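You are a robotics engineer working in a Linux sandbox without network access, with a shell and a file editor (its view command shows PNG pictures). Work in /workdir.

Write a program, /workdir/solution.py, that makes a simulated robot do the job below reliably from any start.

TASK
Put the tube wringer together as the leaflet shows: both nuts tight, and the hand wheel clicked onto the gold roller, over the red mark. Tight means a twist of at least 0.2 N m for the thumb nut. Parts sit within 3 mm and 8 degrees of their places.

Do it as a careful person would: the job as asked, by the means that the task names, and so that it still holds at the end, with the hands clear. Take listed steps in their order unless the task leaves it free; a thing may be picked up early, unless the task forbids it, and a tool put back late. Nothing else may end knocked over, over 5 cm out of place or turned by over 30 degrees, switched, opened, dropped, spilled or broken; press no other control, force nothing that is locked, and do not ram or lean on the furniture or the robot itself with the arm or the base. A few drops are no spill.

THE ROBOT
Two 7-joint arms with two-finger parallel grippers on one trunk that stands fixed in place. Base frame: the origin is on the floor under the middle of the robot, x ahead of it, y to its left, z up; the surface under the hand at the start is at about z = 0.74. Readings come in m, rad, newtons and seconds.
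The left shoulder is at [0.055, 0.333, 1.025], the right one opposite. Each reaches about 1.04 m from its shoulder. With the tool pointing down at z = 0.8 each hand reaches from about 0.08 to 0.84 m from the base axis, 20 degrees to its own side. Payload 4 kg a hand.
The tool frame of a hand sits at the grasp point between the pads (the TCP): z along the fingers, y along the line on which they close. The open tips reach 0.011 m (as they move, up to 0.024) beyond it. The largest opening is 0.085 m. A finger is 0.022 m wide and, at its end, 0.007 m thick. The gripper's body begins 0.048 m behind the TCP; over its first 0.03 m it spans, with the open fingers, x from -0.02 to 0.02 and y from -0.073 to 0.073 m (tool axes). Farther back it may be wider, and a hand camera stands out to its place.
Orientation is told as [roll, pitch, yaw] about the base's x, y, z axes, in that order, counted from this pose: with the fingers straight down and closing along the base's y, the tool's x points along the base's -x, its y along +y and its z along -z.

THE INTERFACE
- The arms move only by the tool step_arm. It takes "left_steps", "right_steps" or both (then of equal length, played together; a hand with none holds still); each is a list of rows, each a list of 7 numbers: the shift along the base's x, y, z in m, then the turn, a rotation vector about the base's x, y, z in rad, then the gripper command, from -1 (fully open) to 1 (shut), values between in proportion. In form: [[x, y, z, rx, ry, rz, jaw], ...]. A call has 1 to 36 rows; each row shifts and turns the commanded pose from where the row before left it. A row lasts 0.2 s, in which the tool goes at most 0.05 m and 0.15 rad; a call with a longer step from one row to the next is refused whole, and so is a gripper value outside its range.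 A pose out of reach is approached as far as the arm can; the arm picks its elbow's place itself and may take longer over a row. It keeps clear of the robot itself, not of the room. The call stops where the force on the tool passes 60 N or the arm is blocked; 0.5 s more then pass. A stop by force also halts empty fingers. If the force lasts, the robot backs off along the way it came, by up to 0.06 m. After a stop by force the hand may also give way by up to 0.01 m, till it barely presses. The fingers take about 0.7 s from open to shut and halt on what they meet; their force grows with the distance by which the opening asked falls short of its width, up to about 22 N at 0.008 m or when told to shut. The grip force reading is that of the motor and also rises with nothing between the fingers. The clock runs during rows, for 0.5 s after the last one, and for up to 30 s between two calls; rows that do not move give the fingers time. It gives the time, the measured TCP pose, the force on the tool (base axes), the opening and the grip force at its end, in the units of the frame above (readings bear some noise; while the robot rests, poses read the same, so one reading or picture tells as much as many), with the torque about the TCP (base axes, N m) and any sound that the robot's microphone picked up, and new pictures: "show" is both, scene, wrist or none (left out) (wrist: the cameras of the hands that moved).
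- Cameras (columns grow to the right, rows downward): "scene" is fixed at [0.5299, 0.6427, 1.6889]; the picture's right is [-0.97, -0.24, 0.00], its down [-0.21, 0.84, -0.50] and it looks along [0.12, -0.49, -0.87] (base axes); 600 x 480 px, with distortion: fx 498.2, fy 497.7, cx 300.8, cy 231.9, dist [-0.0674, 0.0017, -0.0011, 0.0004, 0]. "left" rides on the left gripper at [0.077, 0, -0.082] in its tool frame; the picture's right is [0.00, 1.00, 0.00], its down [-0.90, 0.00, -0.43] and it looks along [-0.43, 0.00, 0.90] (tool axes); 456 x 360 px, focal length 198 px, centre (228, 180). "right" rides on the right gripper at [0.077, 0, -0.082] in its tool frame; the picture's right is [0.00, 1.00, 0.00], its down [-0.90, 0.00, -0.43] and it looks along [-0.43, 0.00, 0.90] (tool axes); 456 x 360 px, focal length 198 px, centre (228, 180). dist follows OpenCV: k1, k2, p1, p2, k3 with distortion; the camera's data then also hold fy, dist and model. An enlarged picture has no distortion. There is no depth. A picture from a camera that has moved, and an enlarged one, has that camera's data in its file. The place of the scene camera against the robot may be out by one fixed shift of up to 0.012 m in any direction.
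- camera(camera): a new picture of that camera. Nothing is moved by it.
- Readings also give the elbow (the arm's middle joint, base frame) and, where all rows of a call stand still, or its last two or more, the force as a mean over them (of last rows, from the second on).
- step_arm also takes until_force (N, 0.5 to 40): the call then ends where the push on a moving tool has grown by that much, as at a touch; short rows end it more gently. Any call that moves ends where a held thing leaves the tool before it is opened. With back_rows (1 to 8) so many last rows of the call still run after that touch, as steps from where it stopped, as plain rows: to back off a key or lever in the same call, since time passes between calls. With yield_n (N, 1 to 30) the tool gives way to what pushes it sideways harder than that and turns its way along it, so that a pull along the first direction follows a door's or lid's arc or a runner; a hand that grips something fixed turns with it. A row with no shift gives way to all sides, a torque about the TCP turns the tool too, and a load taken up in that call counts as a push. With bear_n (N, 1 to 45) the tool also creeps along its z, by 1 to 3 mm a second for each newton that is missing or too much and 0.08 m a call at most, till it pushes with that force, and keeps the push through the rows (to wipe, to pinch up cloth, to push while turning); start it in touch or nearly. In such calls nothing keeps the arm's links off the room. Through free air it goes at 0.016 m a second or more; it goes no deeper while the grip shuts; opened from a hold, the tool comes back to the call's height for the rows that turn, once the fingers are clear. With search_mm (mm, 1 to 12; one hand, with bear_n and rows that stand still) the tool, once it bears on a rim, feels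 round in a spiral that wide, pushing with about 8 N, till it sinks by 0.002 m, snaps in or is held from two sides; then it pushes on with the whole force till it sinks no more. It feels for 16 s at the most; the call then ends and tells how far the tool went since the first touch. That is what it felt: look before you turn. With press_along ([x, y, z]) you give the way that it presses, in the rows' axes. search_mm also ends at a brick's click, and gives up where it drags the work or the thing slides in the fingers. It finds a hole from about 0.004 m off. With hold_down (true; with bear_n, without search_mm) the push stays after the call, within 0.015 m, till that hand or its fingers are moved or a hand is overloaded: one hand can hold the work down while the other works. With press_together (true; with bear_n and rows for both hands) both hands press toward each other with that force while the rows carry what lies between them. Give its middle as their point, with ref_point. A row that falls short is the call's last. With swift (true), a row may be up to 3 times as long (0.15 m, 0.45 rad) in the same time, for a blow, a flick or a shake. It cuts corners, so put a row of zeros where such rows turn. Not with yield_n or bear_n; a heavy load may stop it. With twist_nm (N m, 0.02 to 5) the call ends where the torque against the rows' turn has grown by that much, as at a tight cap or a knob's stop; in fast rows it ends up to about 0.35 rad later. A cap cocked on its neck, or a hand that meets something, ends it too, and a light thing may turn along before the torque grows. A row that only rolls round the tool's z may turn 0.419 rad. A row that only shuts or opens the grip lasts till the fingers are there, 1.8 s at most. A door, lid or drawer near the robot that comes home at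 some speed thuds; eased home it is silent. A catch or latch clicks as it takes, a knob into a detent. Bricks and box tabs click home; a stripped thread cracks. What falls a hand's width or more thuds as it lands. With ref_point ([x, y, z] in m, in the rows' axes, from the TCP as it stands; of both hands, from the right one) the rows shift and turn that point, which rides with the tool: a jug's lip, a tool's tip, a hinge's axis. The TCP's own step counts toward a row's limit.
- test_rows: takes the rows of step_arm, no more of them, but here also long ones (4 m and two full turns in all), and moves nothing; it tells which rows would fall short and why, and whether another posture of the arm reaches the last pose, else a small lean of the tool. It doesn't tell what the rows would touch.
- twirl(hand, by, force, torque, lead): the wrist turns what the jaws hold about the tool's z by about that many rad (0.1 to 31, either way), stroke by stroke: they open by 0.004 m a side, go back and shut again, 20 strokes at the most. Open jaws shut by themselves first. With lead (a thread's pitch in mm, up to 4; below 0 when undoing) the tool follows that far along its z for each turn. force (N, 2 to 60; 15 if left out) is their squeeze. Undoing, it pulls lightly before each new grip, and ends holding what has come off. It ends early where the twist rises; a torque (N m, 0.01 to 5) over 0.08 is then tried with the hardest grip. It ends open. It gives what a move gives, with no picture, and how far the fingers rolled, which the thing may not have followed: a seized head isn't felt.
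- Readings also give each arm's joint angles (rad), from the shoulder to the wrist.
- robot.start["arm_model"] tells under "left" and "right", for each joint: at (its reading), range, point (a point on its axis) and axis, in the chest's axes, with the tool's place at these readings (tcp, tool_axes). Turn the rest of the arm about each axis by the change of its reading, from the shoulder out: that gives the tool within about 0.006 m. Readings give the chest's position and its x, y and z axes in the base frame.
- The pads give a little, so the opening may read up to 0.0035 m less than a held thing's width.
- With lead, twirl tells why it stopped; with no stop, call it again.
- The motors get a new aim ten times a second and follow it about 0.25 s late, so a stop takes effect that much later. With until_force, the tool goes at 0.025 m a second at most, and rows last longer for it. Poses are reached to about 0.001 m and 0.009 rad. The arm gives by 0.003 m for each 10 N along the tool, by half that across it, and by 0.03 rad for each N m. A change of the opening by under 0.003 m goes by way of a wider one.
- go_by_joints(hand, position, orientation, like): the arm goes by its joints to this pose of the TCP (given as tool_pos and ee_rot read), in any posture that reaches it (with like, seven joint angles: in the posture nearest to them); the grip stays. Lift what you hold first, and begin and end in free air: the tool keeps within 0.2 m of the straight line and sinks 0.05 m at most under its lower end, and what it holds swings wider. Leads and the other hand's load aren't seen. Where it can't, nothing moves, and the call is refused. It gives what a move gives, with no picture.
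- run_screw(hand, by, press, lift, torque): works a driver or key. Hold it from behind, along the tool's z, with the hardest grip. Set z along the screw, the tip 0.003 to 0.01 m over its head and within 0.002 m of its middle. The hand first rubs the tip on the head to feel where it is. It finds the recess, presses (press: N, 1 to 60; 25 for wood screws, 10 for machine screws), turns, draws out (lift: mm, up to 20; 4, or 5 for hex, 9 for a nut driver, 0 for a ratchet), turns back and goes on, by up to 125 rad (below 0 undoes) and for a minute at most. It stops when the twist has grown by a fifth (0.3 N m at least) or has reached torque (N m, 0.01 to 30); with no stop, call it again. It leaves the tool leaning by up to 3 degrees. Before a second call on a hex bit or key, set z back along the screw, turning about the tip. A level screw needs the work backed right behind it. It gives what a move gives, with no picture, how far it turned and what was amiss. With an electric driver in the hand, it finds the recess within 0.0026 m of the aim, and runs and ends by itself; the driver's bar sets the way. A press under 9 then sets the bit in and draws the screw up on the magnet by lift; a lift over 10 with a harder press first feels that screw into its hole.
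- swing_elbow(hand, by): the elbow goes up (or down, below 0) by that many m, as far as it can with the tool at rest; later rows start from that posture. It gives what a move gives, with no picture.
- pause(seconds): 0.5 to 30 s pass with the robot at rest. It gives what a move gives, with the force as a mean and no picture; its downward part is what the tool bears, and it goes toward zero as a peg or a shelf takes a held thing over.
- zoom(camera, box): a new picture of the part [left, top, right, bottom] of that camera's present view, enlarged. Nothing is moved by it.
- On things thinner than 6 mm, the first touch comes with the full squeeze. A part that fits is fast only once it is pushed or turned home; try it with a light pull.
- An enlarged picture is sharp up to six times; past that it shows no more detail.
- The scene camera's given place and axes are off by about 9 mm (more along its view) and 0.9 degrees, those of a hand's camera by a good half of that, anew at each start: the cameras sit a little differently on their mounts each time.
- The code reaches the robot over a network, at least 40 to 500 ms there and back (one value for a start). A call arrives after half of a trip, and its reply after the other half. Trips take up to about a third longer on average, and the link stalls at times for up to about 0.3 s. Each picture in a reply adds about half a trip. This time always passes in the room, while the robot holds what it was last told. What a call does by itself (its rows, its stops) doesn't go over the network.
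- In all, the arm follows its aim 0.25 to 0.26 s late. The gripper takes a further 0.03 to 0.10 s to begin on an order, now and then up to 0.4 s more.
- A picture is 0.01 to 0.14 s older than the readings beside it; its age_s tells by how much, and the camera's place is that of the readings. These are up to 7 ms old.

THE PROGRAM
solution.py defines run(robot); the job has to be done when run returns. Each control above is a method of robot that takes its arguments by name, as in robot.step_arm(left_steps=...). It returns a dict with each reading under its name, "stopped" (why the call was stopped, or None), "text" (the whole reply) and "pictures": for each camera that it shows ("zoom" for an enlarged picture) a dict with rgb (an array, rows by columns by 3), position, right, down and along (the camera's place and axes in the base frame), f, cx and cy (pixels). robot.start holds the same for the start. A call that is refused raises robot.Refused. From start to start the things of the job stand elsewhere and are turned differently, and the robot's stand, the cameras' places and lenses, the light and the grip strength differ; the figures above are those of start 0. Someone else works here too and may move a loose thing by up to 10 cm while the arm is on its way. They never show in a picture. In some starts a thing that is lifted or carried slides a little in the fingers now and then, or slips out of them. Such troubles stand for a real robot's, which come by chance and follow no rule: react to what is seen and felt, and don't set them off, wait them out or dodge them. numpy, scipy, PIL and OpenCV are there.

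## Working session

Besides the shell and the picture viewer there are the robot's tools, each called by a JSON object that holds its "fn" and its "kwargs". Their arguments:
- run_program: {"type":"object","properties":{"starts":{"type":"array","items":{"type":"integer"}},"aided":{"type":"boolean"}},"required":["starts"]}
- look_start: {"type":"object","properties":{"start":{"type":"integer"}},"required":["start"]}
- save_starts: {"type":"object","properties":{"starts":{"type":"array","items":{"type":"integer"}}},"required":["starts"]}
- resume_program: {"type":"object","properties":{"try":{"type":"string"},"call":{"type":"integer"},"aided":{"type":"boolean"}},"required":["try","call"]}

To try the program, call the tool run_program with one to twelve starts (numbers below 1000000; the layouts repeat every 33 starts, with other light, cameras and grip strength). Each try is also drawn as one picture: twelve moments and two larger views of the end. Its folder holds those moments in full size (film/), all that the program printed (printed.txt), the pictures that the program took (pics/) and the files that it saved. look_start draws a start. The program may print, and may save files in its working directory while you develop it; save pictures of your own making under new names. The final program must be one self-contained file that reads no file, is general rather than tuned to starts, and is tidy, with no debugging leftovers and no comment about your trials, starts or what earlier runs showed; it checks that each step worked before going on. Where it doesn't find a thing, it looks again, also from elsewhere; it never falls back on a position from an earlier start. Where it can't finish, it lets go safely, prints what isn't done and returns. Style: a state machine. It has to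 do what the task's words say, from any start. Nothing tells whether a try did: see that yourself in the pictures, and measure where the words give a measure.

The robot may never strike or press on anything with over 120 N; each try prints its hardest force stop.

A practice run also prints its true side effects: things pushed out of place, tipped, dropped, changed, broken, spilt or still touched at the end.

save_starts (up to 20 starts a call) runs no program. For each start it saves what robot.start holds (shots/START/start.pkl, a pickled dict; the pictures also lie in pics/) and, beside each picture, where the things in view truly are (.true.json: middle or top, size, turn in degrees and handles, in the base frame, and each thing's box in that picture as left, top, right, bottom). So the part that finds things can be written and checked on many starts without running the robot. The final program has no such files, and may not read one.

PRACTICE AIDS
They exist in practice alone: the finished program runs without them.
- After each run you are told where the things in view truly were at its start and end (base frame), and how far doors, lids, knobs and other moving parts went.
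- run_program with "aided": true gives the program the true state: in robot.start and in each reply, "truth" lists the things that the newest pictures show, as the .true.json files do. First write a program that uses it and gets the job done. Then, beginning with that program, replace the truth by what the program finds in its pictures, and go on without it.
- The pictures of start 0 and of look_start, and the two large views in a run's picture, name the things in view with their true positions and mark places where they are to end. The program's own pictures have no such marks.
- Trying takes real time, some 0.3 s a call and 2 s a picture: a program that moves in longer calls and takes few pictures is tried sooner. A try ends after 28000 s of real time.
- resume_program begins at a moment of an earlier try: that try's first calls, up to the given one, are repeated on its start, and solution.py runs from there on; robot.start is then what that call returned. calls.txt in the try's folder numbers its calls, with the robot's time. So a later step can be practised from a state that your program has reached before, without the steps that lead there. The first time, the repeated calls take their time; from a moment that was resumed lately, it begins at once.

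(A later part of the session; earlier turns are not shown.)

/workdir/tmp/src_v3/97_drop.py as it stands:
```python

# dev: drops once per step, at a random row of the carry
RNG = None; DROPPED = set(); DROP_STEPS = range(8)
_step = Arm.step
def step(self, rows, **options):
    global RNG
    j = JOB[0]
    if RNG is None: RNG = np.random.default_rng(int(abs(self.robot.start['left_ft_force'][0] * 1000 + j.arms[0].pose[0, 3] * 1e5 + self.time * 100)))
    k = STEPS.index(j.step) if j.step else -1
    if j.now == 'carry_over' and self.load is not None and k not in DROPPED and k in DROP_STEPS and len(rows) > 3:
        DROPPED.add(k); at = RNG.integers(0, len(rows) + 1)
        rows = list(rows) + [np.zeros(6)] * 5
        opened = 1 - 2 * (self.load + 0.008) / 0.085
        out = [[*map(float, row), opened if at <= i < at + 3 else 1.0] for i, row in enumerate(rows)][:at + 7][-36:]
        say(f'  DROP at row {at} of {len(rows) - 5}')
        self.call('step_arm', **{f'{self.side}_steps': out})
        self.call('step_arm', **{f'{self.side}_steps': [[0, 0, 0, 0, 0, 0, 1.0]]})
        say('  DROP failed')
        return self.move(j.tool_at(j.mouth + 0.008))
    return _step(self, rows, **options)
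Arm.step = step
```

```bash
cd /workdir && sed -n 1,330p src/60_job.py
```

```text
# ---------------------------------------------------------------- the job

HIGH, LOW = 0.14, 0.055      # heights over the table that clear the wringer, and the loose parts
APPROACH = 0.045
SPARE_OPENING, TIGHT_OPENING = 0.018, 0.007
RELEASE_OPENING = 0.008
TOUCH_GIVE = 0.7 * MM        # of the arm, in a light touch
LEAFLET_FOOT, LEAFLET_HEIGHT = 0.16, 0.28
SURVEY_POINTS = ((0.25, -0.09), (0.25, 0.1), (0, 0.12), (0, -0.12), (-0.25, -0.11), (-0.25, 0.12))
LEAST_SCORE = 0.52
FIRM_HOLD, LOOSE_HOLD = (0.8 * MM, 0.015, 1.5 * MM), (4 * MM, 0.15, 4 * MM)     # shift, pitch, blur
NUT_TORQUE, THREAD_PITCH = 0.28, 1.0
MOST_STATES = 90             # spent on one step of the leaflet


@dataclass
class Move:
    """How a part gets to its place, or to a spot on the table."""
    cost: float = np.inf
    arm: Arm = None
    width: float = 0
    opening: float = 0           # of the fingers on their way to the part
    tool: np.ndarray = None      # in the part's axes
    start: np.ndarray = None     # the part's pose at either end, of all that are equivalent
    goal: np.ndarray = None
    spot: Part = None


def cheapest(moves):
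    return min(moves, key=lambda move: move.cost, default=Move())


class Job:
    """Each state does one thing, checks it, and returns the next state."""

    def __init__(self, robot):
        self.robot = robot
        self.arms = [Arm(robot, side) for side in ("left", "right")]
        self.arm = None          # the arm that is out over the table
        self.frame = None
        self.done = []           # steps
        self.loose = []          # parts on the table
        self.stands = []
        self.mistaken = []       # parts that were not there on a closer look
        self.upset = []          # kinds of part that may have fallen over
        self.failed = []         # (arm, pose) where the hand had no luck
        self.surveys = 0
        self.states = 0          # spent on this step
        self.looks = 0           # at a part, since the last pick or survey
        self.part = None         # the part in work
        self.move = Move()
        self.in_hand = None      # its pose in the tool's axes
        self.aim = None          # the pose at which the hand is about to work

    def run(self):
        state = self.start
        while self.states < MOST_STATES and self.step:
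            self.states += 1
            try:
                state = state()
            except Trouble as trouble:
                print(f"Trouble: {trouble}")
                state = self.recover
        self.finish()

    @property
    def step(self):
        return next((step for step in STEPS if step not in self.done), None)

    # ------------------------------------------------------------ what stands where

    def frame_for(self, arm):
        return self.frame if arm.frame is None else arm.frame

    def assembly(self, arm):
        frame = self.frame_for(arm)
        return [] if frame is None else [(FRAME, frame)] + [(step.kind.shape, frame @ step.seat) for step in self.done]

    def obstacles(self, arm, loose=True):
        return (self.assembly(arm) + [(STAND, T) for T in self.stands]
                + [(part.kind.shape, part.pose) for part in self.loose if loose and part is not self.part])

    def facing(self):
        """The frame's pose with its y pointing away from the robot."""
        return self.frame if self.frame[:2, 1] @ self.frame[:2, 3] > 0 else self.frame @ HALF_TURNS[1]

    def crowding(self, tool):
        """How far the hand reaches into the space behind the frame, where the leaflet leans."""
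        centres, radii = hand_spheres(FULL_OPENING)
        _, y, z = carry(inverse(self.facing()) @ tool, centres).T
        depth = np.minimum(0.87 * (y - LEAFLET_FOOT) - 0.5 * z, LEAFLET_HEIGHT - z) + radii
        return max(depth[radii > 0.02].max(), 0)

    # ------------------------------------------------------------ getting about

    def use(self, arm):
        if self.arm not in (arm, None):
            self.arm.park()
        self.arm = arm
        if self.frame is not None and arm.frame is None:
            self.calibrate()

    def lifted(self, T, height=HIGH):
        """The pose raised till the hand and what it holds are this high over the table."""
        points = np.array([[0, 0, 0.026], [0.11, 0, -0.065]])
        if self.arm.load is not None:
            points = np.vstack([points, carry(self.in_hand, self.part.kind.shape.corners)])
        for _ in range(2):
            T = self.arm.leaned(shifted(T, Z * max(TABLE + height - carry(T, points)[:, 2].min(), 0)))
        return T

    def travel(self, goal):
        """Up, across and down."""
        arm = self.arm
        arm.move(*([goal] if arm.miss(goal) < 0.012 else [self.lifted(arm.pose), self.lifted(goal), goal]))

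    def is_clear_of_wringer(self, T):
        things, middle = self.assembly(self.arm), carry(T, self.in_hand[:3, 3])
        gap = min(shape.distance(carry(inverse(place), middle)) for shape, place in things) - self.part.kind.shape.reach
        return min(gap, clearance(T, self.arm.load, things)) > 0.015 and not self.crowding(T)

    def convey(self, goal):
        """Carries the part gently, and low till it nears the wringer, so that it can't fall far."""
        arm = self.arm
        low = [self.lifted(arm.pose, LOW), self.lifted(goal, LOW)]
        way = [T for T in arm.poses_through(low, 0.01) if T[2, 3] > min(low[0][2, 3], low[1][2, 3]) - MM]
        clear = list(itertools.takewhile(self.is_clear_of_wringer, way))
        if len(clear) < len(way):
            low = [low[0], clear[-1]] if clear else [low[0]]
            low += [self.lifted(low[-1]), self.lifted(goal)]
        arm.move(*low, goal, stride=0.02)

    def viewpoint(self, arm, target, distance, yaw):
        """A pose for viewing a target, leaned back till it is clear of things, as (cost, pose)."""
        for lean in np.arange(0, 0.8, 0.1):
            T = arm.viewpoint(target, distance, yaw, lean)
            if self.frame is None or (clearance(T, FULL_OPENING, self.obstacles(arm)) > 0.01 and not self.crowding(T)):
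                return arm.strain(T), T
        return np.inf, None

    def look_over(self, target, distance, radius, yaw):
        """A view of the table round a point, with whichever hand gets there more easily."""
        options = [(*self.viewpoint(arm, target, distance, yaw), arm) for arm in self.arms]
        cost, T, arm = min(options, key=lambda option: option[0] + 0.5 * (option[2] is not self.arm))
        if cost == np.inf:
            return None
        self.use(arm)
        arm.opening = FULL_OPENING
        self.travel(T)
        return arm.look(circle(target, Z, radius, 1)[0], self.assembly(arm))

    # ------------------------------------------------------------ finding the frame and the parts

    def start(self):
        for arm in self.arms:
            arm.park()
        return self.find_frame

    def frame_guesses(self):
        """Where the frame may stand: as the scene camera shows it, then as the hands see it from high up."""
        for picture in self.robot.start["pictures"]["scene"], self.robot.camera(camera="scene")["pictures"]["scene"]:
            scene = View(picture, Camera())
            middle = scene.eye + scene.pose[:3, 2] * (TABLE - scene.eye[2]) / scene.pose[2, 2]
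            yield from spot_frames(scene, middle, 0.45)
        for target in np.array([(0.55, 0, TABLE), (0.5, -0.4, TABLE), (0.5, 0.4, TABLE)]):
            view = self.look_over(target, 0.48, 0.45, np.pi)
            yield from spot_frames(view, target, 0.4) if view else ()

    def find_frame(self):
        for guess in self.frame_guesses():
            view = self.look_over(np.r_[guess[:2, 3], TABLE], 0.4, 0.15, np.pi)
            for T in spot_frames(view, guess[:3, 3], 0.08) if view else ():
                ends = [flat_pose(*T[:2, 3], TABLE, yaw_of(T) + half) for half in (0, np.pi)]
                self.frame = max(ends, key=lambda end: red_mark_seen([view], end))
                self.calibrate()
                return self.survey
        raise Trouble("the frame was not found")

    def view_frame(self, margin, screens):
        """Close views of the frame from several sides."""
        arm, views = self.arm, []
        arm.opening = FULL_OPENING
        middle = self.frame[:3, 3] + 0.045 * Z
        rounds = ((1.1, 0.05), (2.5, -0.05), (3.8, 0.05), (5.2, -0.05))
        for winding, aside in rounds if arm.winding(arm.pose) < np.pi else rounds[::-1]:
            yaw = np.arctan2(*(middle - arm.shoulder)[1::-1]) + winding
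            cost, T = self.viewpoint(arm, middle + aside * tool_rotation(yaw)[:, 1], 0.22 + 3 * margin, yaw)
            if cost < np.inf:
                self.travel(T)
                views.append(arm.look(around(self.frame, FRAME, margin), screens))
        if len(views) < 2:
            raise Trouble(f"the {arm.side} hand gets no view of the frame")
        return views

    def calibrate(self):
        """Finds both the frame's pose and the camera's place on the hand."""
        arm = self.arm
        views = self.view_frame(0, self.assembly(arm)[1:])
        frame, support = refine(views, FRAME, self.frame, (0.01, 0.01, 0, 0, 0, 0.05), 7 * MM, calibrate=True)
        if support < 0.5:
            arm.camera.mount = np.zeros(6)
            raise Trouble("the views of the frame don't agree")
        self.frame = arm.frame = max((frame, frame @ HALF_TURNS[1]), key=lambda end: red_mark_seen(views, end))

    def wanted(self, kind):
        return sum(step.kind is kind and step not in self.done for step in STEPS)

    def ground(self, part):
        """The height above the table of what a part would lie on where it is."""
        point = np.r_[part.pose[:2, 3], TABLE + STAND_HEIGHT / 2]
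        boards = [(FRAME, self.frame)] + [(STAND, T) for T in self.stands]
        raised = any(shape.distance(carry(inverse(T), point)) < 0 for shape, T in boards)
        return STAND_HEIGHT * (raised or part.kind.on_stand and not self.stands)

    def spot(self, views, kind, centre, radius, heights=()):
        """The parts of a kind that the views show on the table, or else at about these heights, best first."""
        upset = kind in self.upset
        layers = [(h, h - 7 * MM, h + 7 * MM) for h in heights] or [(0, STAND_HEIGHT)[::-1 if kind.on_stand else 1]]
        parts = spot_parts(views, kind, kind.rests[:None if upset else 1], centre, radius, layers, upset and views[1:])
        for part in parts:
            misplaced = not part.perched and abs(part.level - self.ground(part)) > 0.6 * STAND_HEIGHT
            part.score -= 0.15 / len(views) ** 2 * misplaced
        return sorted((part for part in parts if part.could_lie_among(self.assembly(self.arm))),
                      key=lambda part: -part.score)

    def survey(self):
        """Looks over the table round the frame, each time from elsewhere, and notes all loose parts."""
        sighted, facing = [], self.facing()
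        spread, turned = ((1, 0), (1.1, 0.5), (1.3, -0.5))[self.surveys % 3]
        self.surveys, self.looks = self.surveys + 1, 0
        for x, y in SURVEY_POINTS[::1 if self.arm.side == "right" else -1]:
            target = carry(facing, (x * spread, y, 0))
            view = self.look_over(target, 0.38, 0.16, yaw_of(facing) - np.pi / 2 + turned)
            for kind in filter(self.wanted, KINDS if view else ()):
                sighted += self.spot([view], kind, target, 0.2)
        self.note(sighted)
        return self.search_frame if self.step.kind in self.upset else self.choose

    def search_frame(self):
        """A part that has fallen may also lie on the wringer, or in its place."""
        self.use(min(self.arms, key=lambda arm: np.linalg.norm(self.frame[:3, 3] - arm.shoulder)))
        views, sighted = self.view_frame(0.015, self.assembly(self.arm)), list(self.loose)
        for first in self.surveys % 2, self.surveys % 2 + 2:
            sighted += self.spot(views[first:] + views[:first], self.step.kind, self.frame[:3, 3], 0.12,
                                 np.arange(STAND_HEIGHT, 0.12, 0.02))
        self.note(sighted)
        return self.choose

    def note(self, sighted):
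        """Keeps the likeliest of the sighted parts, as many of each kind as are still wanted."""
        def trust(part):
            return part.score - 0.1 * sum(part.kind is other.kind and part.gap_to(other) < 0.005
                                          for other in self.mistaken)

        self.loose = []
        for part in sorted(sighted, key=trust, reverse=True):
            missing = sum(other.kind is part.kind for other in self.loose) < self.wanted(part.kind)
            if missing and trust(part) > LEAST_SCORE and all(part.gap_to(other) > 0.006 for other in self.loose):
                self.loose.append(part)
        self.stands = self.stands or [flat_pose(*part.pose[:2, 3], TABLE, yaw_of(part.pose))
                                      for part in self.loose if part.kind.on_stand]

    # ------------------------------------------------------------ planning

    def pose_cost(self, arm, tool, opening, rise, obstacles):
        """The cost of working at a pose and of leaving it by this shift."""
        cost = max(arm.strain(tool), arm.strain(shifted(tool, rise)), arm.strain(backed(tool, APPROACH)))
        if cost == np.inf:
            return cost
        gap = min(clearance(backed(tool, back), opening, obstacles) for back in (0, APPROACH / 2, APPROACH))
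        if gap < 0.0003:
            return np.inf
        failures = sum(other is arm and distance_between(tool, T) < 0.02 for other, T in self.failed)
        return cost + 60 * max(0.004 - gap, 0) + 15 * self.crowding(tool) + failures

    def best_turn(self, arm, part, tool, opening, rise, loose=True):
        """Of the part's equivalent poses, the cheapest one to hold with this grasp, as (cost, pose)."""
        best, obstacles = (np.inf, None), self.obstacles(arm, loose)
        options = [(arm.strain(part.pose @ S @ tool), part.pose @ S) for S in part.rest.turns]
        for strain, option in sorted(options, key=lambda entry: entry[0]):
            if strain >= best[0]:
                break
            cost = self.pose_cost(arm, option @ tool, opening, rise, obstacles)
            if cost < best[0]:
                best = (cost, option)
        return best

    def picks(self, part, onward):
        """The ways to take a part up so that it can then lie in another way, cheapest first.

        Where there is no room, the fingers are opened less and, at the last, may brush other loose parts.
        """
        moves = []
        for spare, loose in (SPARE_OPENING, True), (TIGHT_OPENING, True), (TIGHT_OPENING, False):
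            for arm, (width, tool) in itertools.product(self.arms, () if moves else part.rest.grasps.get(onward, ())):
                cost, start = self.best_turn(arm, part, tool, width + spare, 0.02 * Z, loose)
                cost += 0.2 * (arm is not self.arm) + 0.3 * (arm.frame is None) + 5 * width + 2 * (not loose)
                if part.kind in (GOLD_ROLLER, SILVER_ROLLER):
                    cost += 150 * abs(tool[0, 3])
                if cost < np.inf:
                    moves.append(Move(cost, arm, width, width + spare, tool, start))
        return sorted(moves, key=lambda move: move.cost)

    def plan_place(self, pick, spot):
        arm, step, opening = pick.arm, self.step, pick.width + RELEASE_OPENING
        if spot:
            return self.best_turn(arm, spot, pick.tool, opening, 0.02 * Z)
        wobble = np.linalg.norm(yaw_and_lean(pick.tool)[1]) * (step.kind is THUMB_NUT)
        if wobble > 0.17:
            return np.inf, None
        frame = self.frame_for(arm)
        cost, goal = self.best_turn(arm, Part(step.kind, step.kind.rests[0], frame @ step.seat), pick.tool, opening,
                                    frame[:3, :3] @ step.travel * MM + 0.006 * Z)
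        return cost + 10 * wobble, goal

    def plan(self, picks, spot=None):
        """The best move that takes the part to its place, or to a spot on the table."""
        best = Move()
        for pick in picks:
            if pick.cost < best.cost:
                cost, goal = self.plan_place(pick, spot)
                best = cheapest([best, replace(pick, cost=pick.cost + cost, goal=goal, spot=spot)])
        return best

    def free_spots(self, part, rest):
        """Clear places on the table near the frame; for each, the part lying there at several yaws."""
        others, places = self.obstacles(self.arm), []
        for x, y in itertools.product(np.arange(-0.2, 0.21, 0.05), (-0.15, -0.11, 0, 0.1)):
```

```bash
cd /workdir && sed -n 330,620p src/60_job.py
```

```text
        for x, y in itertools.product(np.arange(-0.2, 0.21, 0.05), (-0.15, -0.11, 0, 0.1)):
            point = carry(self.facing(), (x, y, 0.01))
            gap = min(shape.distance(carry(inverse(T), point)) for shape, T in others) - part.kind.shape.reach
            ease = min(arm.stretch(pose(point + 0.06 * Z, DOWN)) for arm in self.arms)
            if gap > 0.025 and ease < -0.02:
                places.append((np.linalg.norm(point - part.pose[:3, 3]) - 3 * min(gap, 0.06), point))
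        yaws = yaw_of(self.frame) + np.arange(8 if part.fallen and rest.period else 1) * np.pi / 4
        return [[Part(part.kind, rest, rest.at(*point[:2], 0, yaw)) for yaw in yaws]
                for _, point in sorted(places, key=lambda place: place[0])]

    def onward_cost(self, spot):
        picks = self.picks(spot, min(spot.rest.grasps))
        return cheapest(picks).cost if spot.fallen else self.plan(picks).cost

    def plan_relay(self, part, limit):
        """A part that can't go straight to its place is first set down where it can be gripped better."""
        for onward in part.rest.grasps:
            picks = self.picks(part, onward)
            for spots in self.free_spots(part, part.kind.rests[onward])[:10]:
                moves = [move for move in (self.plan(picks, spot) for spot in spots) if move.arm]
                costs = [self.onward_cost(move.spot) for move in moves]
                moves = [replace(move, cost=move.cost + cost) for move, cost in zip(moves, costs) if cost < limit - 0.5]
                if moves:
                    return cheapest(moves)
        return Move()

    def choose(self):
        """Decides which part is taken for the next step of the leaflet, and how it gets to its place."""
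        kind, options = self.step.kind, []
        for self.part in [part for part in self.loose if part.kind is kind]:
            options.append((self.plan(self.picks(self.part, 0)), self.part))
        if not options:
            raise Trouble(f"no {kind.name} was seen")
        for self.move, self.part in sorted(options, key=lambda option: (not option[1].perched, option[0].cost)):
            if self.move.cost > 2.0 + self.part.fallen:
                relay = self.plan_relay(self.part, self.move.cost)
                self.move = relay if relay.arm else self.move
            if self.move.arm:
                self.use(self.move.arm)
                return self.approach
            self.mistaken.append(self.part)
        raise Trouble(f"no way to take the {kind.name} to its place")

    # ------------------------------------------------------------ picking

    def approach(self):
        """Looks at the part from one side, then from close over it, to make sure where it lies now."""
        arm, part, move = self.arm, self.part, self.move
        kind, views = part.kind, []
        self.aim = move.start @ move.tool
        arm.opening = move.opening
        over = backed(self.aim, APPROACH)
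        aside = min((self.lifted(shifted(over, 0.08 * s * over[:3, 1])) for s in SIDES),
                    key=lambda T: arm.strain(T) + 15 * self.crowding(T) + 0.5 * arm.miss(T))
        for T in aside, over:
            self.travel(T)
            views.insert(0, arm.look(around(move.start, kind.shape, 0.018), self.assembly(arm)))
        heights = part.level + np.array([0, -0.02, 0.02]) if part.perched else ()
        seen = self.spot(views, kind, move.start[:3, 3], 0.025, heights)
        if not seen or seen[0].score < LEAST_SCORE:
            self.aim = None
            self.mistaken.append(part)
            raise Trouble(f"the {kind.name} is not where it was seen")
        expected = part.rest
        part.rest, part.pose = seen[0].rest, seen[0].rest.nearest(seen[0].pose, move.start)
        tool = part.pose @ move.tool
        off = distance_between(tool, self.aim)
        blocked = clearance(tool, arm.opening, self.obstacles(arm)) < 0 or arm.stretch(tool) > 0.003
        self.looks += 1
        if part.rest is not expected or off > (0.002 if blocked and self.looks < 4 else 0.01):
            return self.choose if self.looks < 7 else self.recover
        return self.pick

    def pick(self):
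        arm, part, move = self.arm, self.part, self.move
        tool = part.pose @ move.tool
        self.mistaken.append(part)
        arm.move(backed(tool, APPROACH - 0.005), backed(tool, 0.028), stride=0.015)
        if (arm.feel(tool, 7, stride=5 * MM) or arm.is_pressing()) and arm.miss(tool) > 3 * MM:
            raise Trouble(f"the fingers met something on the way to the {part.kind.name}")
        arm.settle(tool, 0.9 * MM)
        arm.grip(0)
        if not -4.5 * MM < arm.width - move.width < 2.5 * MM:
            raise Trouble(f"the fingers missed the {part.kind.name}")
        arm.load = move.width
        self.in_hand = centred(inverse(arm.pose) @ part.pose, move.tool)
        self.mistaken.pop()
        self.loose.remove(part)
        self.aim, self.looks = None, 0
        if self.is_entered():
            move.goal = part.pose
            return self.insert
        if arm.feel(shifted(arm.pose, 0.02 * Z), 15, stride=5 * MM):
            arm.load = None
            self.mistaken.append(part)
            raise Trouble(f"the {part.kind.name} does not lift")
        return self.set_down if move.spot else self.carry_over

    def check_hold(self):
        """Measures how the part sits in the fingers, where it may have slid; tells if it is the right way round."""
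        arm, kind = self.arm, self.part.kind
        view = arm.look(around(arm.pose @ self.in_hand, kind.shape, 0.008))
        axes = self.in_hand[:3, :3].T ** 2

        def fit(start, shift, pitch, blur):
            spread = np.r_[axes @ [shift, 0.3 * MM, shift / 2], axes @ [0.01, pitch, 0.01] * (1 - kind.spin)]
            return refine([view], kind.shape, start, spread, blur)

        firm, slid = (fit(view.tool @ self.in_hand, *freedom) for freedom in (FIRM_HOLD, LOOSE_HOLD))
        T, support = slid if slid[1] > firm[1] + 0.08 else firm
        self.in_hand = inverse(view.tool) @ T
        return not kind.rests[0].two_ended or fit(reversed_ends(kind.shape, T), *FIRM_HOLD)[1] < support + 0.06

    def holding(self, T):
        """The tool's pose that holds the part at this pose."""
        return T @ inverse(self.in_hand)

    def set_down(self):
        arm, part, move = self.arm, self.part, self.move
        self.aim = self.holding(move.goal)
        self.convey(self.holding(shifted(move.goal, 0.015 * Z)))
        self.check_hold()
        arm.settle(self.holding(shifted(move.goal, 0.012 * Z)), 1.2 * MM)
        arm.feel(self.holding(shifted(move.goal, -0.008 * Z)), 3)
        part.rest, part.pose = move.spot.rest, move.goal
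        self.loose.append(part)
        self.let_go()
        return self.choose

    def let_go(self):
        self.arm.grip(self.move.width + RELEASE_OPENING)
        self.arm.move(backed(self.arm.pose, APPROACH), stride=0.015)
        self.aim = None

    # ------------------------------------------------------------ fitting

    @property
    def seat(self):
        """The part's place, turned as the move has planned it."""
        return self.step.kind.rests[0].nearest(self.arm.frame @ self.step.seat, self.move.goal)

    @property
    def out(self):
        """The direction in which the part would leave its place."""
        return unit(self.arm.frame[:3, :3] @ self.step.travel)

    @property
    def mouth(self):
        return np.linalg.norm(self.step.travel) * MM

    def tool_at(self, distance):
        """The tool's pose that holds the part this far out of its place."""
        return self.holding(shifted(self.seat, self.out * distance))

    def distance_out(self):
        return (self.arm.pose @ self.in_hand - self.seat)[:3, 3] @ self.out

    def is_in(self):
        return self.distance_out() < (self.step.short + 1.8) * MM

    def is_entered(self):
        """Whether the held part is already on its way in."""
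        held, distance = self.arm.pose @ self.in_hand, self.distance_out()
        meant = shifted(self.step.kind.rests[0].nearest(self.seat, held), self.out * distance)
        return distance < self.mouth - 2 * MM and distance_between(held, meant) < 5 * MM

    def carry_over(self):
        self.aim = self.tool_at(0)
        self.convey(self.tool_at(self.mouth + 0.008))
        return self.insert

    def insert(self):
        """Brings the part home by touch; where it catches, feels round for the opening."""
        arm, step = self.arm, self.step
        for attempt in range(4):
            if not self.is_entered():
                if not self.check_hold():
                    raise Trouble(f"the {step.kind.name} is the wrong way round")
                arm.move(self.tool_at(self.mouth + 0.002), stride=0.01)
                arm.settle(self.tool_at(self.mouth + 0.002), 0.7 * MM)
            arm.clicks = 0
            arm.feel(self.tool_at((step.short - 9) * MM), 8)
            if attempt and not self.is_in():
                arm.step([np.zeros(6)] * 3, bear_n=8, search_mm=2 + attempt, press_along=(-self.out).tolist())
            if step.kind is HAND_WHEEL and self.distance_out() < 7 * MM:
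                return self.click_on
            if self.is_in():
                return self.tighten if step.kind is THUMB_NUT else self.press_home
            arm.move(shifted(arm.pose, self.out * (self.mouth + 0.008 - self.distance_out())), stride=0.01)
        raise Trouble(f"the {step.kind.name} does not go in")

    def tighten(self):
        """Runs the nut down till the wrist has twice felt the torque, centring the fingers on it as it sinks."""
        arm, felt = self.arm, 0
        arm.load = None
        for call in range(1, 15):
            arm.call("twirl", hand=arm.side, by=9, force=15, torque=NUT_TORQUE - 0.03 * (call > 7), lead=THREAD_PITCH)
            felt = felt + 1 if "torque asked for" in arm.text else 0
            if felt == 2:
                return self.press_home
            if arm.width < self.move.width - 5 * MM:
                raise Trouble("the thumb nut left the fingers")
            rim = self.seat[:3, 3] + Z * (2.5 + max(self.step.short - 1.45 * THREAD_PITCH * call, 0)) * MM
            bite = (6 - 20 * np.linalg.norm(yaw_and_lean(arm.pose)[1])) * MM
            arm.opening = self.move.width + 0.012
            arm.feel(pose(rim - arm.pose[:3, 2] * (tip_depth(self.move.width) - bite), arm.pose[:3, :3]), 5)
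        raise Trouble("the thumb nut does not come tight")

    def click_on(self):
        """Pushes the wheel till it is heard to click, or else holds against a light pull."""
        arm = self.arm
        arm.feel(shifted(arm.pose, -0.018 * self.out), 5 if arm.clicks else 20)
        if arm.clicks or arm.feel(shifted(arm.pose, self.out * (self.mouth + 0.008)), 4, stride=MM) and self.is_in():
            return self.press_home
        raise Trouble("the hand wheel does not click on")

    def press_home(self):
        """Lets the part go and presses on it with the shut fingers, which also tells how deep it sits."""
        arm, step = self.arm, self.step
        self.let_go()
        arm.grip(0)
        R = arm.pose[:3, :3]
        touch = pose(self.seat[:3, 3] + self.out * step.kind.crown * MM - foremost_tip(R, -self.out), R)
        arm.move(shifted(touch, self.out * 0.016), stride=0.015)
        arm.feel(shifted(touch, -self.out * 0.009), 4)
        proud = (arm.pose - touch)[:3, 3] @ self.out + TOUCH_GIVE
        arm.move(shifted(arm.pose, self.out * 0.01), backed(shifted(arm.pose, self.out * 0.01), 0.03), stride=0.015)
        if abs(proud) > 2.5 * MM:
            raise Trouble(f"the {step.kind.name} sits {proud / MM:.1f} mm off its place")
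        self.done.append(step)
        self.states, self.failed = 0, []
        return self.choose

    # ------------------------------------------------------------ when something goes wrong, and at the end

    def recover(self):
        """Frees the hand, putting down what it holds, and then looks where everything lies."""
        arm = self.arm
        if self.frame is None or arm.frame is None and not any(other.frame is not None for other in self.arms):
            self.frame = None
            return self.start
        if self.aim is not None:
            self.failed.append((arm, self.aim))
            self.aim = None
        if arm.load is not None:
            return self.put_back
        self.upset.append(self.step.kind)
        arm.grip(max(arm.opening, arm.width + RELEASE_OPENING))
        with contextlib.suppress(Trouble):
            arm.move(backed(arm.pose, 0.03), stride=0.01)
        arm.park()
        return self.survey

    def put_back(self):
        arm, part, move = self.arm, self.part, self.move
        arm.move(shifted(arm.pose, self.out * 0.005), stride=0.01)
        for spot in itertools.chain(*self.free_spots(part, part.rest)):
            cost, move.goal = self.plan_place(move, spot)
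            if cost < 1.5:
                move.spot = spot
                return self.set_down
        raise Trouble(f"no room to put the {part.kind.name} down")

    def finish(self):
        """Leaves the hands empty and clear, and tells how the job stands."""
        for arm in self.arms:
            try:
                if arm.load is not None:
                    arm.feel(shifted(arm.pose, -Z * (arm.pose[2, 3] - TABLE)), 3)
                    self.let_go()
                arm.park()
            except Trouble as trouble:
                print(f"Trouble: {trouble}")
        left = [step.kind.name for step in STEPS if step not in self.done]
        print(f"Not fitted: {', '.join(left)}." if left else "The tube wringer is assembled.")


def centred(in_hand, tool):
    """The part's pose in the tool's axes once the pads have squared it and pushed it to their middle."""
    meant = inverse(tool)
    pitch = turn_vector(in_hand[:3, :3] @ meant[:3, :3].T)[1]
    return pose((in_hand[0, 3], meant[1, 3], in_hand[2, 3]), turn(Y * pitch) @ meant[:3, :3])


def run(robot):
    Job(robot).run()
```

```bash
cd /workdir && cat src/90_dev.py src/97_drop.py base.py t19.py t16.py drops.py; cat seg.sh sv.py
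```

```text
# ================================================================ DEV
import pickle, time, re, builtins
np.set_printoptions(precision=2, suppress=True, linewidth=220)
LOG = []; JOB = []; LINES = []
def say(*a): LINES.append(' '.join(str(x) for x in a))
def print(*a, **k): say(*a); builtins.print(f"[{len(SAVED) - 1}]", *a, **k)
def _short(T): return f"({T[0,3]:.4f},{T[1,3]:.4f},{T[2,3]:.4f},{np.degrees(yaw_of(T) if abs(T[2,0]) < 0.7 else np.arctan2(T[1,2], T[0,2])):.1f})"
def _part(p): return f"{p.kind.name}/{p.kind.rests.index(p.rest)} {p.score:.2f} {_short(p.pose)}"
_read = Arm.read
def read(self, reply):
    _read(self, reply); self.time = reply['time']
    extra = ' | '.join(x for x in reply['text'].split('\n') if not x.startswith(('left_', 'right_', 'chest', 'time')) and 'allow a turn' not in x)
    extra = re.sub(r'the force on the tool changed by as much.*?tool got', 'TOUCH', extra)
    if extra: say('     >', f"{reply['time']:.0f}s", 'F', self.force, 'T', reply[self.side + '_wrist_torque'], 'w', self.width, _short(self.pose), extra[:420])
Arm.read = read
_look = Arm.look
def look(self, points=None, screens=()):
    v = _look(self, points, screens); j = JOB[0]; truth = self.robot.last.get('truth')
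    LOG.append(dict(state=j.now, rgb=v.rgb, given=v.given, f=v.f, centre=v.centre, side=self.side, tool=v.tool, width=self.width, reading=self.pose, truth=truth,
                    mount=self.camera.mount.copy(), shift=self.camera.shift.copy(), frame=j.frame, done=[STEPS.index(s) for s in j.done], fits=[]))
    v.index = len(LOG) - 1
    if truth and j.now not in ('calibrate', 'find_frame') and j.part:
        t = [(t['centre'], t['yaw']) for t in truth if j.step.kind.name in t['name']]
        if t and t != getattr(j, 'last_truth', None): say(f'    view#{v.index} true', t)
        j.last_truth = t
    return v
Arm.look = look
_refine = refine
SHAPES = dict(FRAME=FRAME, GOLD=GOLD, SILVER=SILVER, BLOCK=BLOCK, BRIDGE=BRIDGE, NUT=NUT, WHEEL=WHEEL)
def refine(views, shape, T, spread, blur=2 * MM, calibrate=False):
    T2, s = _refine(views, shape, T, spread, blur, calibrate)
    name = next((k for k, v in SHAPES.items() if v is shape), 'other')
    for v in views:
        if hasattr(v, 'index'): LOG[v.index]['fits'].append((name, T, T2, s)); LOG[v.index]['mount'] = v.camera.mount.copy(); LOG[v.index]['shift'] = v.camera.shift.copy()
    if JOB[0].now not in ('survey', 'approach', 'find_frame'):
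        d = inverse(T) @ T2
        say(f"    fit#{getattr(views[0], 'index', '')} {name} s={s:.2f} {_short(T2)} d={d[:3,3]*1000} {np.degrees(turn_vector(d[:3,:3]))}", views[0].camera.mount * 1000 if calibrate else '')
    return T2, s
_spot = spot_parts
def spot_parts(views, *a, **k):
    r = _spot(views, *a, **k)
    if JOB[0].now != 'survey': say(f'    spot#{views[0].index}', '; '.join(_part(p).split('/')[1] for p in r[:4]))
    return r
_feel = Arm.feel
def feel(self, goal, force, stride=2 * MM, **o):
    j = JOB[0]
    def where():
        if self.load is None or j.move.spot is not None: return (self.pose - goal)[:3, 3] * 1000
        return self.frame[:3, :3].T @ (self.pose @ j.in_hand - j.seat)[:3, 3] * 1000
    a = where(); r = _feel(self, goal, force, stride, **o)
    say('    feel', a, '->', where(), 'F', self.force)
    return r
Arm.feel = feel
def _wrap(name):
    f = getattr(Job, name)
    def g(self, *a, **k):
        old = getattr(self, 'now', ''); self.now = name; t = time.process_time()
        if not old: SAVED.append((self.robot.n, name, _enc(self, set())))
        number = len(SAVED) - 1
        try:
            return f(self, *a, **k)
        finally:
            info = ''
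            if name in ('survey',): info = '; '.join(_part(p) for p in self.loose)
            if name == 'choose' and self.step and self.move.arm: m = self.move; info = f"{_part(self.part)} {m.arm.side} cost {m.cost:.2f} lean {np.degrees(np.linalg.norm(yaw_and_lean(m.start @ m.tool)[1])):.0f}/{np.degrees(np.linalg.norm(yaw_and_lean(m.goal @ m.tool)[1])):.0f} spot {m.spot and _part(m.spot)}"
            if name in ('pick', 'carry_over'): a_ = self.arm or self.arms[1]; info = f"w {a_.width} q {a_.joints}"
            say(f"[{number}] {name} t={max(a.time for a in self.arms):.0f} cpu={time.process_time()-t:.1f} {info}"); self.now = old
    setattr(Job, name, g)
for _n in 'start find_frame calibrate survey choose approach pick set_down carry_over insert tighten click_on press_home put_back search_frame recover finish'.split():
    if hasattr(Job, _n): _wrap(_n)
import io, base64, zlib, traceback
class Proxy:
    def __init__(self, robot): self._r, self.start, self.Refused, self.n = robot, robot.start, robot.Refused, 0
    def __getattr__(self, name):
        f = getattr(self._r, name)
        def g(**k):
            r = f(**k); self.n += 1; self.last = r
            return r
        return g
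def _objects():
    return [*KINDS, *STEPS, *SHAPES.values(), *(r for k in KINDS for r in k.rests)]
CLASSES = dict(Job=Job, Arm=Arm, Camera=Camera, Part=Part, Move=Move)
def _enc(o, memo):
    for k, x in enumerate(_objects()):
        if o is x: return ('@obj', k)
    if isinstance(o, Proxy): return ('@robot',)
    if type(o).__name__ in CLASSES:
        if id(o) in memo: return ('@ref', id(o))
        memo.add(id(o)); return ('@new', id(o), type(o).__name__, {k: _enc(v, memo) for k, v in o.__dict__.items()})
    if isinstance(o, list): return [_enc(x, memo) for x in o]
    if isinstance(o, tuple): return ('@tuple', [_enc(x, memo) for x in o])
    if isinstance(o, np.ndarray): return ('@arr', o.tolist())
    if isinstance(o, np.generic): return o.item()
    if isinstance(o, (int, float, str, bool, type(None))): return o
    return None
def _dec(o, robot, memo):
    if isinstance(o, list): return [_dec(x, robot, memo) for x in o]
    if not isinstance(o, tuple): return o
    if o[0] == '@obj': return _objects()[o[1]]
    if o[0] == '@robot': return robot
    if o[0] == '@ref': return memo[o[1]]
    if o[0] == '@arr': return np.array(o[1])
    if o[0] == '@tuple': return tuple(_dec(x, robot, memo) for x in o[1])
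    x = memo[o[1]] = object.__new__(CLASSES[o[2]])
    for k, v in o[3].items(): setattr(x, k, _dec(v, robot, memo))
    return x
SAVED = []; RESUME = None
def run(robot):
    robot = Proxy(robot)
    if RESUME is None:
        j = Job(robot)
    else:
        n, name, state = pickle.loads(zlib.decompress(base64.b64decode(RESUME)))
        j = _dec(state, robot, {}); robot.n = n; j.start = getattr(j, name)
        for k, v in DEFAULTS.items(): j.__dict__.setdefault(k, v)
    JOB.append(j); j.now = ''
    try:
        j.run()
    except Exception:
        print(traceback.format_exc())
    finally:
        for l in LOG: l['rgb'] = cv2.imencode('.png', l['rgb'])[1]
        pickle.dump(LOG, open('log.pkl', 'wb')); pickle.dump(SAVED, open('states.pkl', 'wb')); open('dev.txt', 'w').write('\n'.join(LINES) + '\n')
DEFAULTS = {}

# dev: drops once per step, at a random row of the carry; skips the tightening; goes on after a lost part
RNG = None; DROPPED = set(); DROP_STEPS = range(8); MOST_STATES = 26; LATE = 0.35
_step = Arm.step
def step(self, rows, **options):
    global RNG
    j = JOB[0]
    if RNG is None: RNG = np.random.default_rng(int(abs(self.robot.start['left_ft_force'][0] * 1000 + j.arms[0].pose[0, 3] * 1e5 + self.time * 100)))
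    k = STEPS.index(j.step) if j.step else -1
    if j.now == 'carry_over' and self.load is not None and k not in DROPPED and k in DROP_STEPS and len(rows) > 3:
        DROPPED.add(k); at = RNG.integers(max(len(rows) - 4, 0) if RNG.random() < LATE else 0, len(rows))
        where = self.pose[:3, 3] + np.sum(np.array(rows)[:at + 1, :3], axis=0)
        rows = list(rows) + [np.zeros(6)] * 5
        opened = 1 - 2 * (self.load + 0.012) / 0.085
        out = [[*map(float, row), opened if at <= i else 1.0] for i, row in enumerate(rows)][:at + 3][-36:]
        say(f'  DROP {j.step.kind.name} at row {at} of {len(rows) - 5}, in frame', carry(inverse(j.frame), where) * 1000)
        self.opening, self.load = self.load + 0.012, None
        self.call('step_arm', **{f'{self.side}_steps': out})
        j.just_dropped = True
        raise Trouble('DROP')
    return _step(self, rows, **options)
Arm.step = step
_recover = Job.recover
def recover(self):
    r = _recover(self)
    if getattr(self, 'just_dropped', False):
        self.just_dropped = False; self.now = 'dropviews'; self.last_truth = None
        self.view_frame(0.015, self.assembly(self.arm)); self.now = ''
    return r
Job.recover = recover
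def tighten(self):
    self.let_go(); self.done.append(self.step); self.states, self.failed = 0, []
    return self.choose
Job.tighten = tighten; _wrap('tighten')
def run_on(self):
    state = self.start
    while self.step:
        self.states += 1
        if self.states > MOST_STATES and self.arm.load is None:
            print('LOST', self.step.kind.name)
            if self.step.kind.on_stand: break
            self.done.append(self.step); self.states = 0; state = self.choose
        if self.states > 3 * MOST_STATES: break
        try:
            state = state()
        except Trouble as trouble:
            (say if str(trouble) == 'DROP' else print)(f"Trouble: {trouble}")
            state = self.recover
    self.finish()
Job.run = run_on
import glob,pickle,time,json,sys
for f in sorted(glob.glob('/workdir/src/[1-8]*.py')): exec(compile(open(f).read(),f,'exec'))
from mm import *
np.set_printoptions(precision=4,suppress=True,linewidth=200)
def draw(v,items,scale=1,g=0.6):
    im=cv2.resize(gam(v.rgb,g),None,fx=scale,fy=scale,interpolation=cv2.INTER_CUBIC)
    for sh,T,*c in items:
        P,_=sh.outline(carry(inverse(T),v.eye)); P=carry(T,P); P=P[v.shows(P)]
        for p in v.project(P): cv2.circle(im,(int((p[0]+.5)*scale),int((p[1]+.5)*scale)),int(scale>=2),c[0] if c else (255,0,255),-1)
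    return im
def truth(s):
    T={}
    for c in ('scene','left','right'):
        for t in json.load(open(f'/workdir/shots/{s}/pics/000_{c}.true.json'))['things']: T[(t['name'],tuple(t['centre']))]=t
    return list(T.values())
SHAPES = dict(FRAME=FRAME, GOLD=GOLD, SILVER=SILVER, BLOCK=BLOCK, BRIDGE=BRIDGE, NUT=NUT, WHEEL=WHEEL)
def rundir(run):
    r,_,s=str(run).partition(':')
    return glob.glob(f'/workdir/runs/{int(r):03d}_start'+(s or '*'))[0]
def load(run):
    d=rundir(run)
    return pickle.load(open(d+'/log.pkl','rb'))
def mkview(l,assembly=True):
    R=l['given'][:3,:3]; cam=Camera(); cam.mount=l['mount'].copy(); cam.shift=l['shift'].copy()
    v=View(dict(rgb=cv2.imdecode(l['rgb'],1),f=l['f'],cx=l['centre'][0]+.5,cy=l['centre'][1]+.5,right=R[:,0],down=R[:,1],along=R[:,2],position=l['given'][:3,3]),cam)
    v.tool=l['tool']; v.screens=[(gripper_shape(l['width']),l['tool'])]
    if assembly and l['frame'] is not None and l['state'] not in('calibrate','find_frame'): v.screens+=[(FRAME,l['frame'])]+[(STEPS[k].kind.shape,l['frame']@STEPS[k].seat) for k in l['done']]
    return v

def true_parts(s):
    T=truth(s); out=[]
    yaw = np.radians(next(t['yaw'] for t in T if t['name'] == 'silver roller') - 97.6)
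    for t in T:
        k = next((k for k in KINDS if k.name in t['name']), None)
        if k is None: continue
        P = flat_pose(*t['centre'], yaw if k.on_stand else np.radians(t['yaw']))
        if k is GOLD_ROLLER: P = P @ pose((-0.011, 0, 0))
        if k is WRINGER_BRIDGE: P[2, 3] = TABLE
        out.append(Part(k,k.rests[0],P,1))
    return out

class _R:
    pass
def state(run,index):
    """Decoded Job of a saved state."""
    S=pickle.load(open(rundir(run)+'/states.pkl','rb'))
    n,name,o=S[index]
    objs=[*KINDS,*STEPS,*SHAPES.values(),*(r for k in KINDS for r in k.rests)]; CL=dict(Job=Job,Arm=Arm,Camera=Camera,Part=Part,Move=Move); memo={}
    def dec(o):
        if isinstance(o,list): return [dec(x) for x in o]
        if not isinstance(o,tuple): return o
        if o[0]=='@obj': return objs[o[1]]
        if o[0]=='@robot': return None
        if o[0]=='@ref': return memo[o[1]]
        if o[0]=='@arr': return np.array(o[1])
        if o[0]=='@tuple': return tuple(dec(x) for x in o[1])
        x=memo[o[1]]=object.__new__(CL[o[2]])
        for k,v in o[3].items(): setattr(x,k,dec(v))
        return x
    j=dec(o); j._n,j._name=n,name
    return j
from base import *
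import os, multiprocessing as mp
cv2.setNumThreads(1)
exec(os.environ.get('PATCH',''))
CASES=[('14:0',13,'gold',(63,0,93)),('14:2',34,'silver',(0,0,61)),('14:3',32,'silver',(0,0,75)),('14:5',13,'gold',(11,0,35)),('14:6',13,'gold',(12,0,35)),('14:16',13,'gold',(11,0,35)),
('14:4',149,'nut',(-33,-18,113)),('14:7',62,'block',(30,-40,15)),('14:2',17,'gold',(-14,-72,17)),('14:7',154,'nut',(-118,24,12)),
('14:1',32,'silver',None),('14:4',28,'silver',None),('14:4',43,'block',None),('14:1',47,'block',None),('14:7',44,'block',None),('14:4',134,'bridge',None),('14:7',104,'bridge',None),('14:4',214,'wheel',None),('14:12',13,'gold',None),('14:8',13,'gold',None)]
def one(c):
    run,i,name,at=c; L=load(run); kind=[k for k in KINDS if name in k.name][0]; F=L[i]['frame']; t=time.time()
    vs=[mkview(l) for l in L[i:i+4] if l['state']=='dropviews']; parts=[]
    layers=[(h,h-7*MM,h+7*MM) for h in np.arange(8,120,20)*MM]
    for k in (0,len(vs)//2):
        parts+=spot_parts(vs[k:]+vs[:k],kind,kind.rests,F[:3,3],0.12,layers,True)
    asm=vs[0].screens[1:]; keep=[]
    for p in sorted(parts,key=lambda p:-p.score):
        depth=min(sh.distance(carry(inverse(T)@p.pose,kind.shape.corners)).min() for sh,T in asm)
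        twin=min(np.linalg.norm((T-p.pose)[:3,3]) for sh,T in asm)
        if depth>-2.5*MM and twin>8*MM and all(np.linalg.norm((p.pose-o.pose)[:3,3])>0.012 for o in keep): keep.append(p)
    out=f'{run} {name} true {at} {time.time()-t:.0f}s: '+' | '.join('%.2f r%d %s x%s'%(p.score,kind.rests.index(p.rest),np.round(carry(inverse(F),p.pose[:3,3])*1000).astype(int),np.round(F[:3,:3].T@p.pose[:3,0],2)) for p in keep[:2])
    return out,draw(vs[0],[(kind.shape,p.pose,c) for p,c in zip(keep[:2],[(255,0,255),(0,255,255)])],1)
if __name__=='__main__':
    with mp.Pool(2) as P: R=P.map(one,CASES,1)
    for o,_ in R: print(o)
    M([cv2.resize(i,None,fx=.8,fy=.8,interpolation=cv2.INTER_AREA) for _,i in R],5,'tmp/a.png')
from base import *
import types
def old_state(run,i):
    # states saved with the earlier list of rests
    S=pickle.load(open(rundir(run)+'/states.pkl','rb')); n,name,o=S[i]
    rests=[r for k in KINDS for r in (k.rests+[None] if k is PRESSURE_BLOCK else k.rests)]
    objs=[*KINDS,*STEPS,*SHAPES.values(),*rests]; CL=dict(Job=Job,Arm=Arm,Camera=Camera,Part=Part,Move=Move); memo={}
    def dec(o):
        if isinstance(o,list): return [dec(x) for x in o]
        if not isinstance(o,tuple): return o
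        if o[0]=='@obj': return objs[o[1]]
        if o[0]=='@robot': return None
        if o[0]=='@ref': return memo[o[1]]
        if o[0]=='@arr': return np.array(o[1])
        if o[0]=='@tuple': return tuple(dec(x) for x in o[1])
        x=memo[o[1]]=object.__new__(CL[o[2]])
        for k,v in o[3].items(): setattr(x,k,dec(v))
        return x
    return dec(o)
def show(j):
    m=j.move; lean=lambda T: np.degrees(np.linalg.norm(yaw_and_lean(T@m.tool)[1]))
    print(' ',j.part.kind.name,j.part.kind.rests.index(j.part.rest),m.arm.side,'cost %.2f w %.4f lean %.0f/%.0f'%(m.cost,m.width,lean(m.start),lean(m.goal)), m.spot and (j.part.kind.rests.index(m.spot.rest),m.goal[:3,3]))
def through(j):
    j.use=lambda arm: setattr(j,'arm',arm)
    for k in range(5):
        t=time.time()
        try: j.choose()
        except Trouble as e: print('  ',e,'%.1fs'%(time.time()-t)); return False
        show(j); print('      %.1fs'%(time.time()-t))
        if not j.move.spot: return True
        j.part.rest,j.part.pose=j.move.spot.rest,j.move.goal
if __name__=='__main__':
    for run,i in [('13:0',38),('13:3',48),('13:0',3),('13:0',18),('13:16',42),('13:16',49)]:
        print(run,i); through(old_state(run,i))
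from base import *
import re
R=sys.argv[1]
for d in sorted(glob.glob('runs/%03d_start*'%int(R)),key=lambda d:int(d.split('start')[1])):
    s=d.split('start')[1]; L=load(f'{R}:{s}'); txt=open(d+'/dev.txt').read()
    segs=txt.split('  DROP ')[1:]
    idx=[i for i,l in enumerate(L) if l['state']=='dropviews' and L[i-1]['state']!='dropviews']
    for seg,i in zip(segs,idx):
        head=seg.split('\n')[0]; name=head.split(' at row')[0]; F=L[i]['frame']
        pts={}
        for l in L[i:i+10]:
            if l['state'] not in('dropviews','survey'): break
            for t in l['truth'] or []:
                if name in t['name']: pts[tuple(np.round(t['centre'],2))]=np.round(carry(inverse(F),t['centre'])*1000).astype(int).tolist()
        n=re.findall(r'\[(\d+)\] recover',seg)[0]
        print(s,f'[{n}] v{i}',re.sub(r'\s+',' ',re.sub(r'\.\d*','',head)).replace('at row','').replace('in frame',''),'->',list(pts.values()),'LOST' if 'LOST '+name in seg else 'ok', seg.count('Trouble')-1)
#!/bin/bash
# seg.sh RUN START FROM TO : dev log between two states
f=$(ls -d /workdir/runs/$(printf %03d $1)_start$2)/dev.txt
awk -v a=$3 -v b=$4 'BEGIN{on=(a==0)} {if(on)print} /^\[[0-9]+\] [a-z_]+ t=/{n=substr($1,2)+0; if(n>=a-1)on=1; if(n>=b)exit}' $f | cut -c1-${5:-230}
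from base import *
L=load(sys.argv[1]); ims=[]; sc=float(sys.argv[2]); cols=int(sys.argv[3])
for k in sys.argv[4:]:
    l=L[int(k)]; v=mkview(l,False); fits=[f for f in l['fits'] if f[0] in SHAPES]
    fits=[f for f in fits if f[3]>0.55] or sorted(fits,key=lambda f:-f[3])[:1]
    im=draw(v,[(SHAPES[f[0]],f[2]) for f in fits],sc); cv2.putText(im,f"{k} {l['state']}",(5,15),0,0.5,(0,255,255),1); ims.append(im)
M(ims,cols,'tmp/a.png')
```

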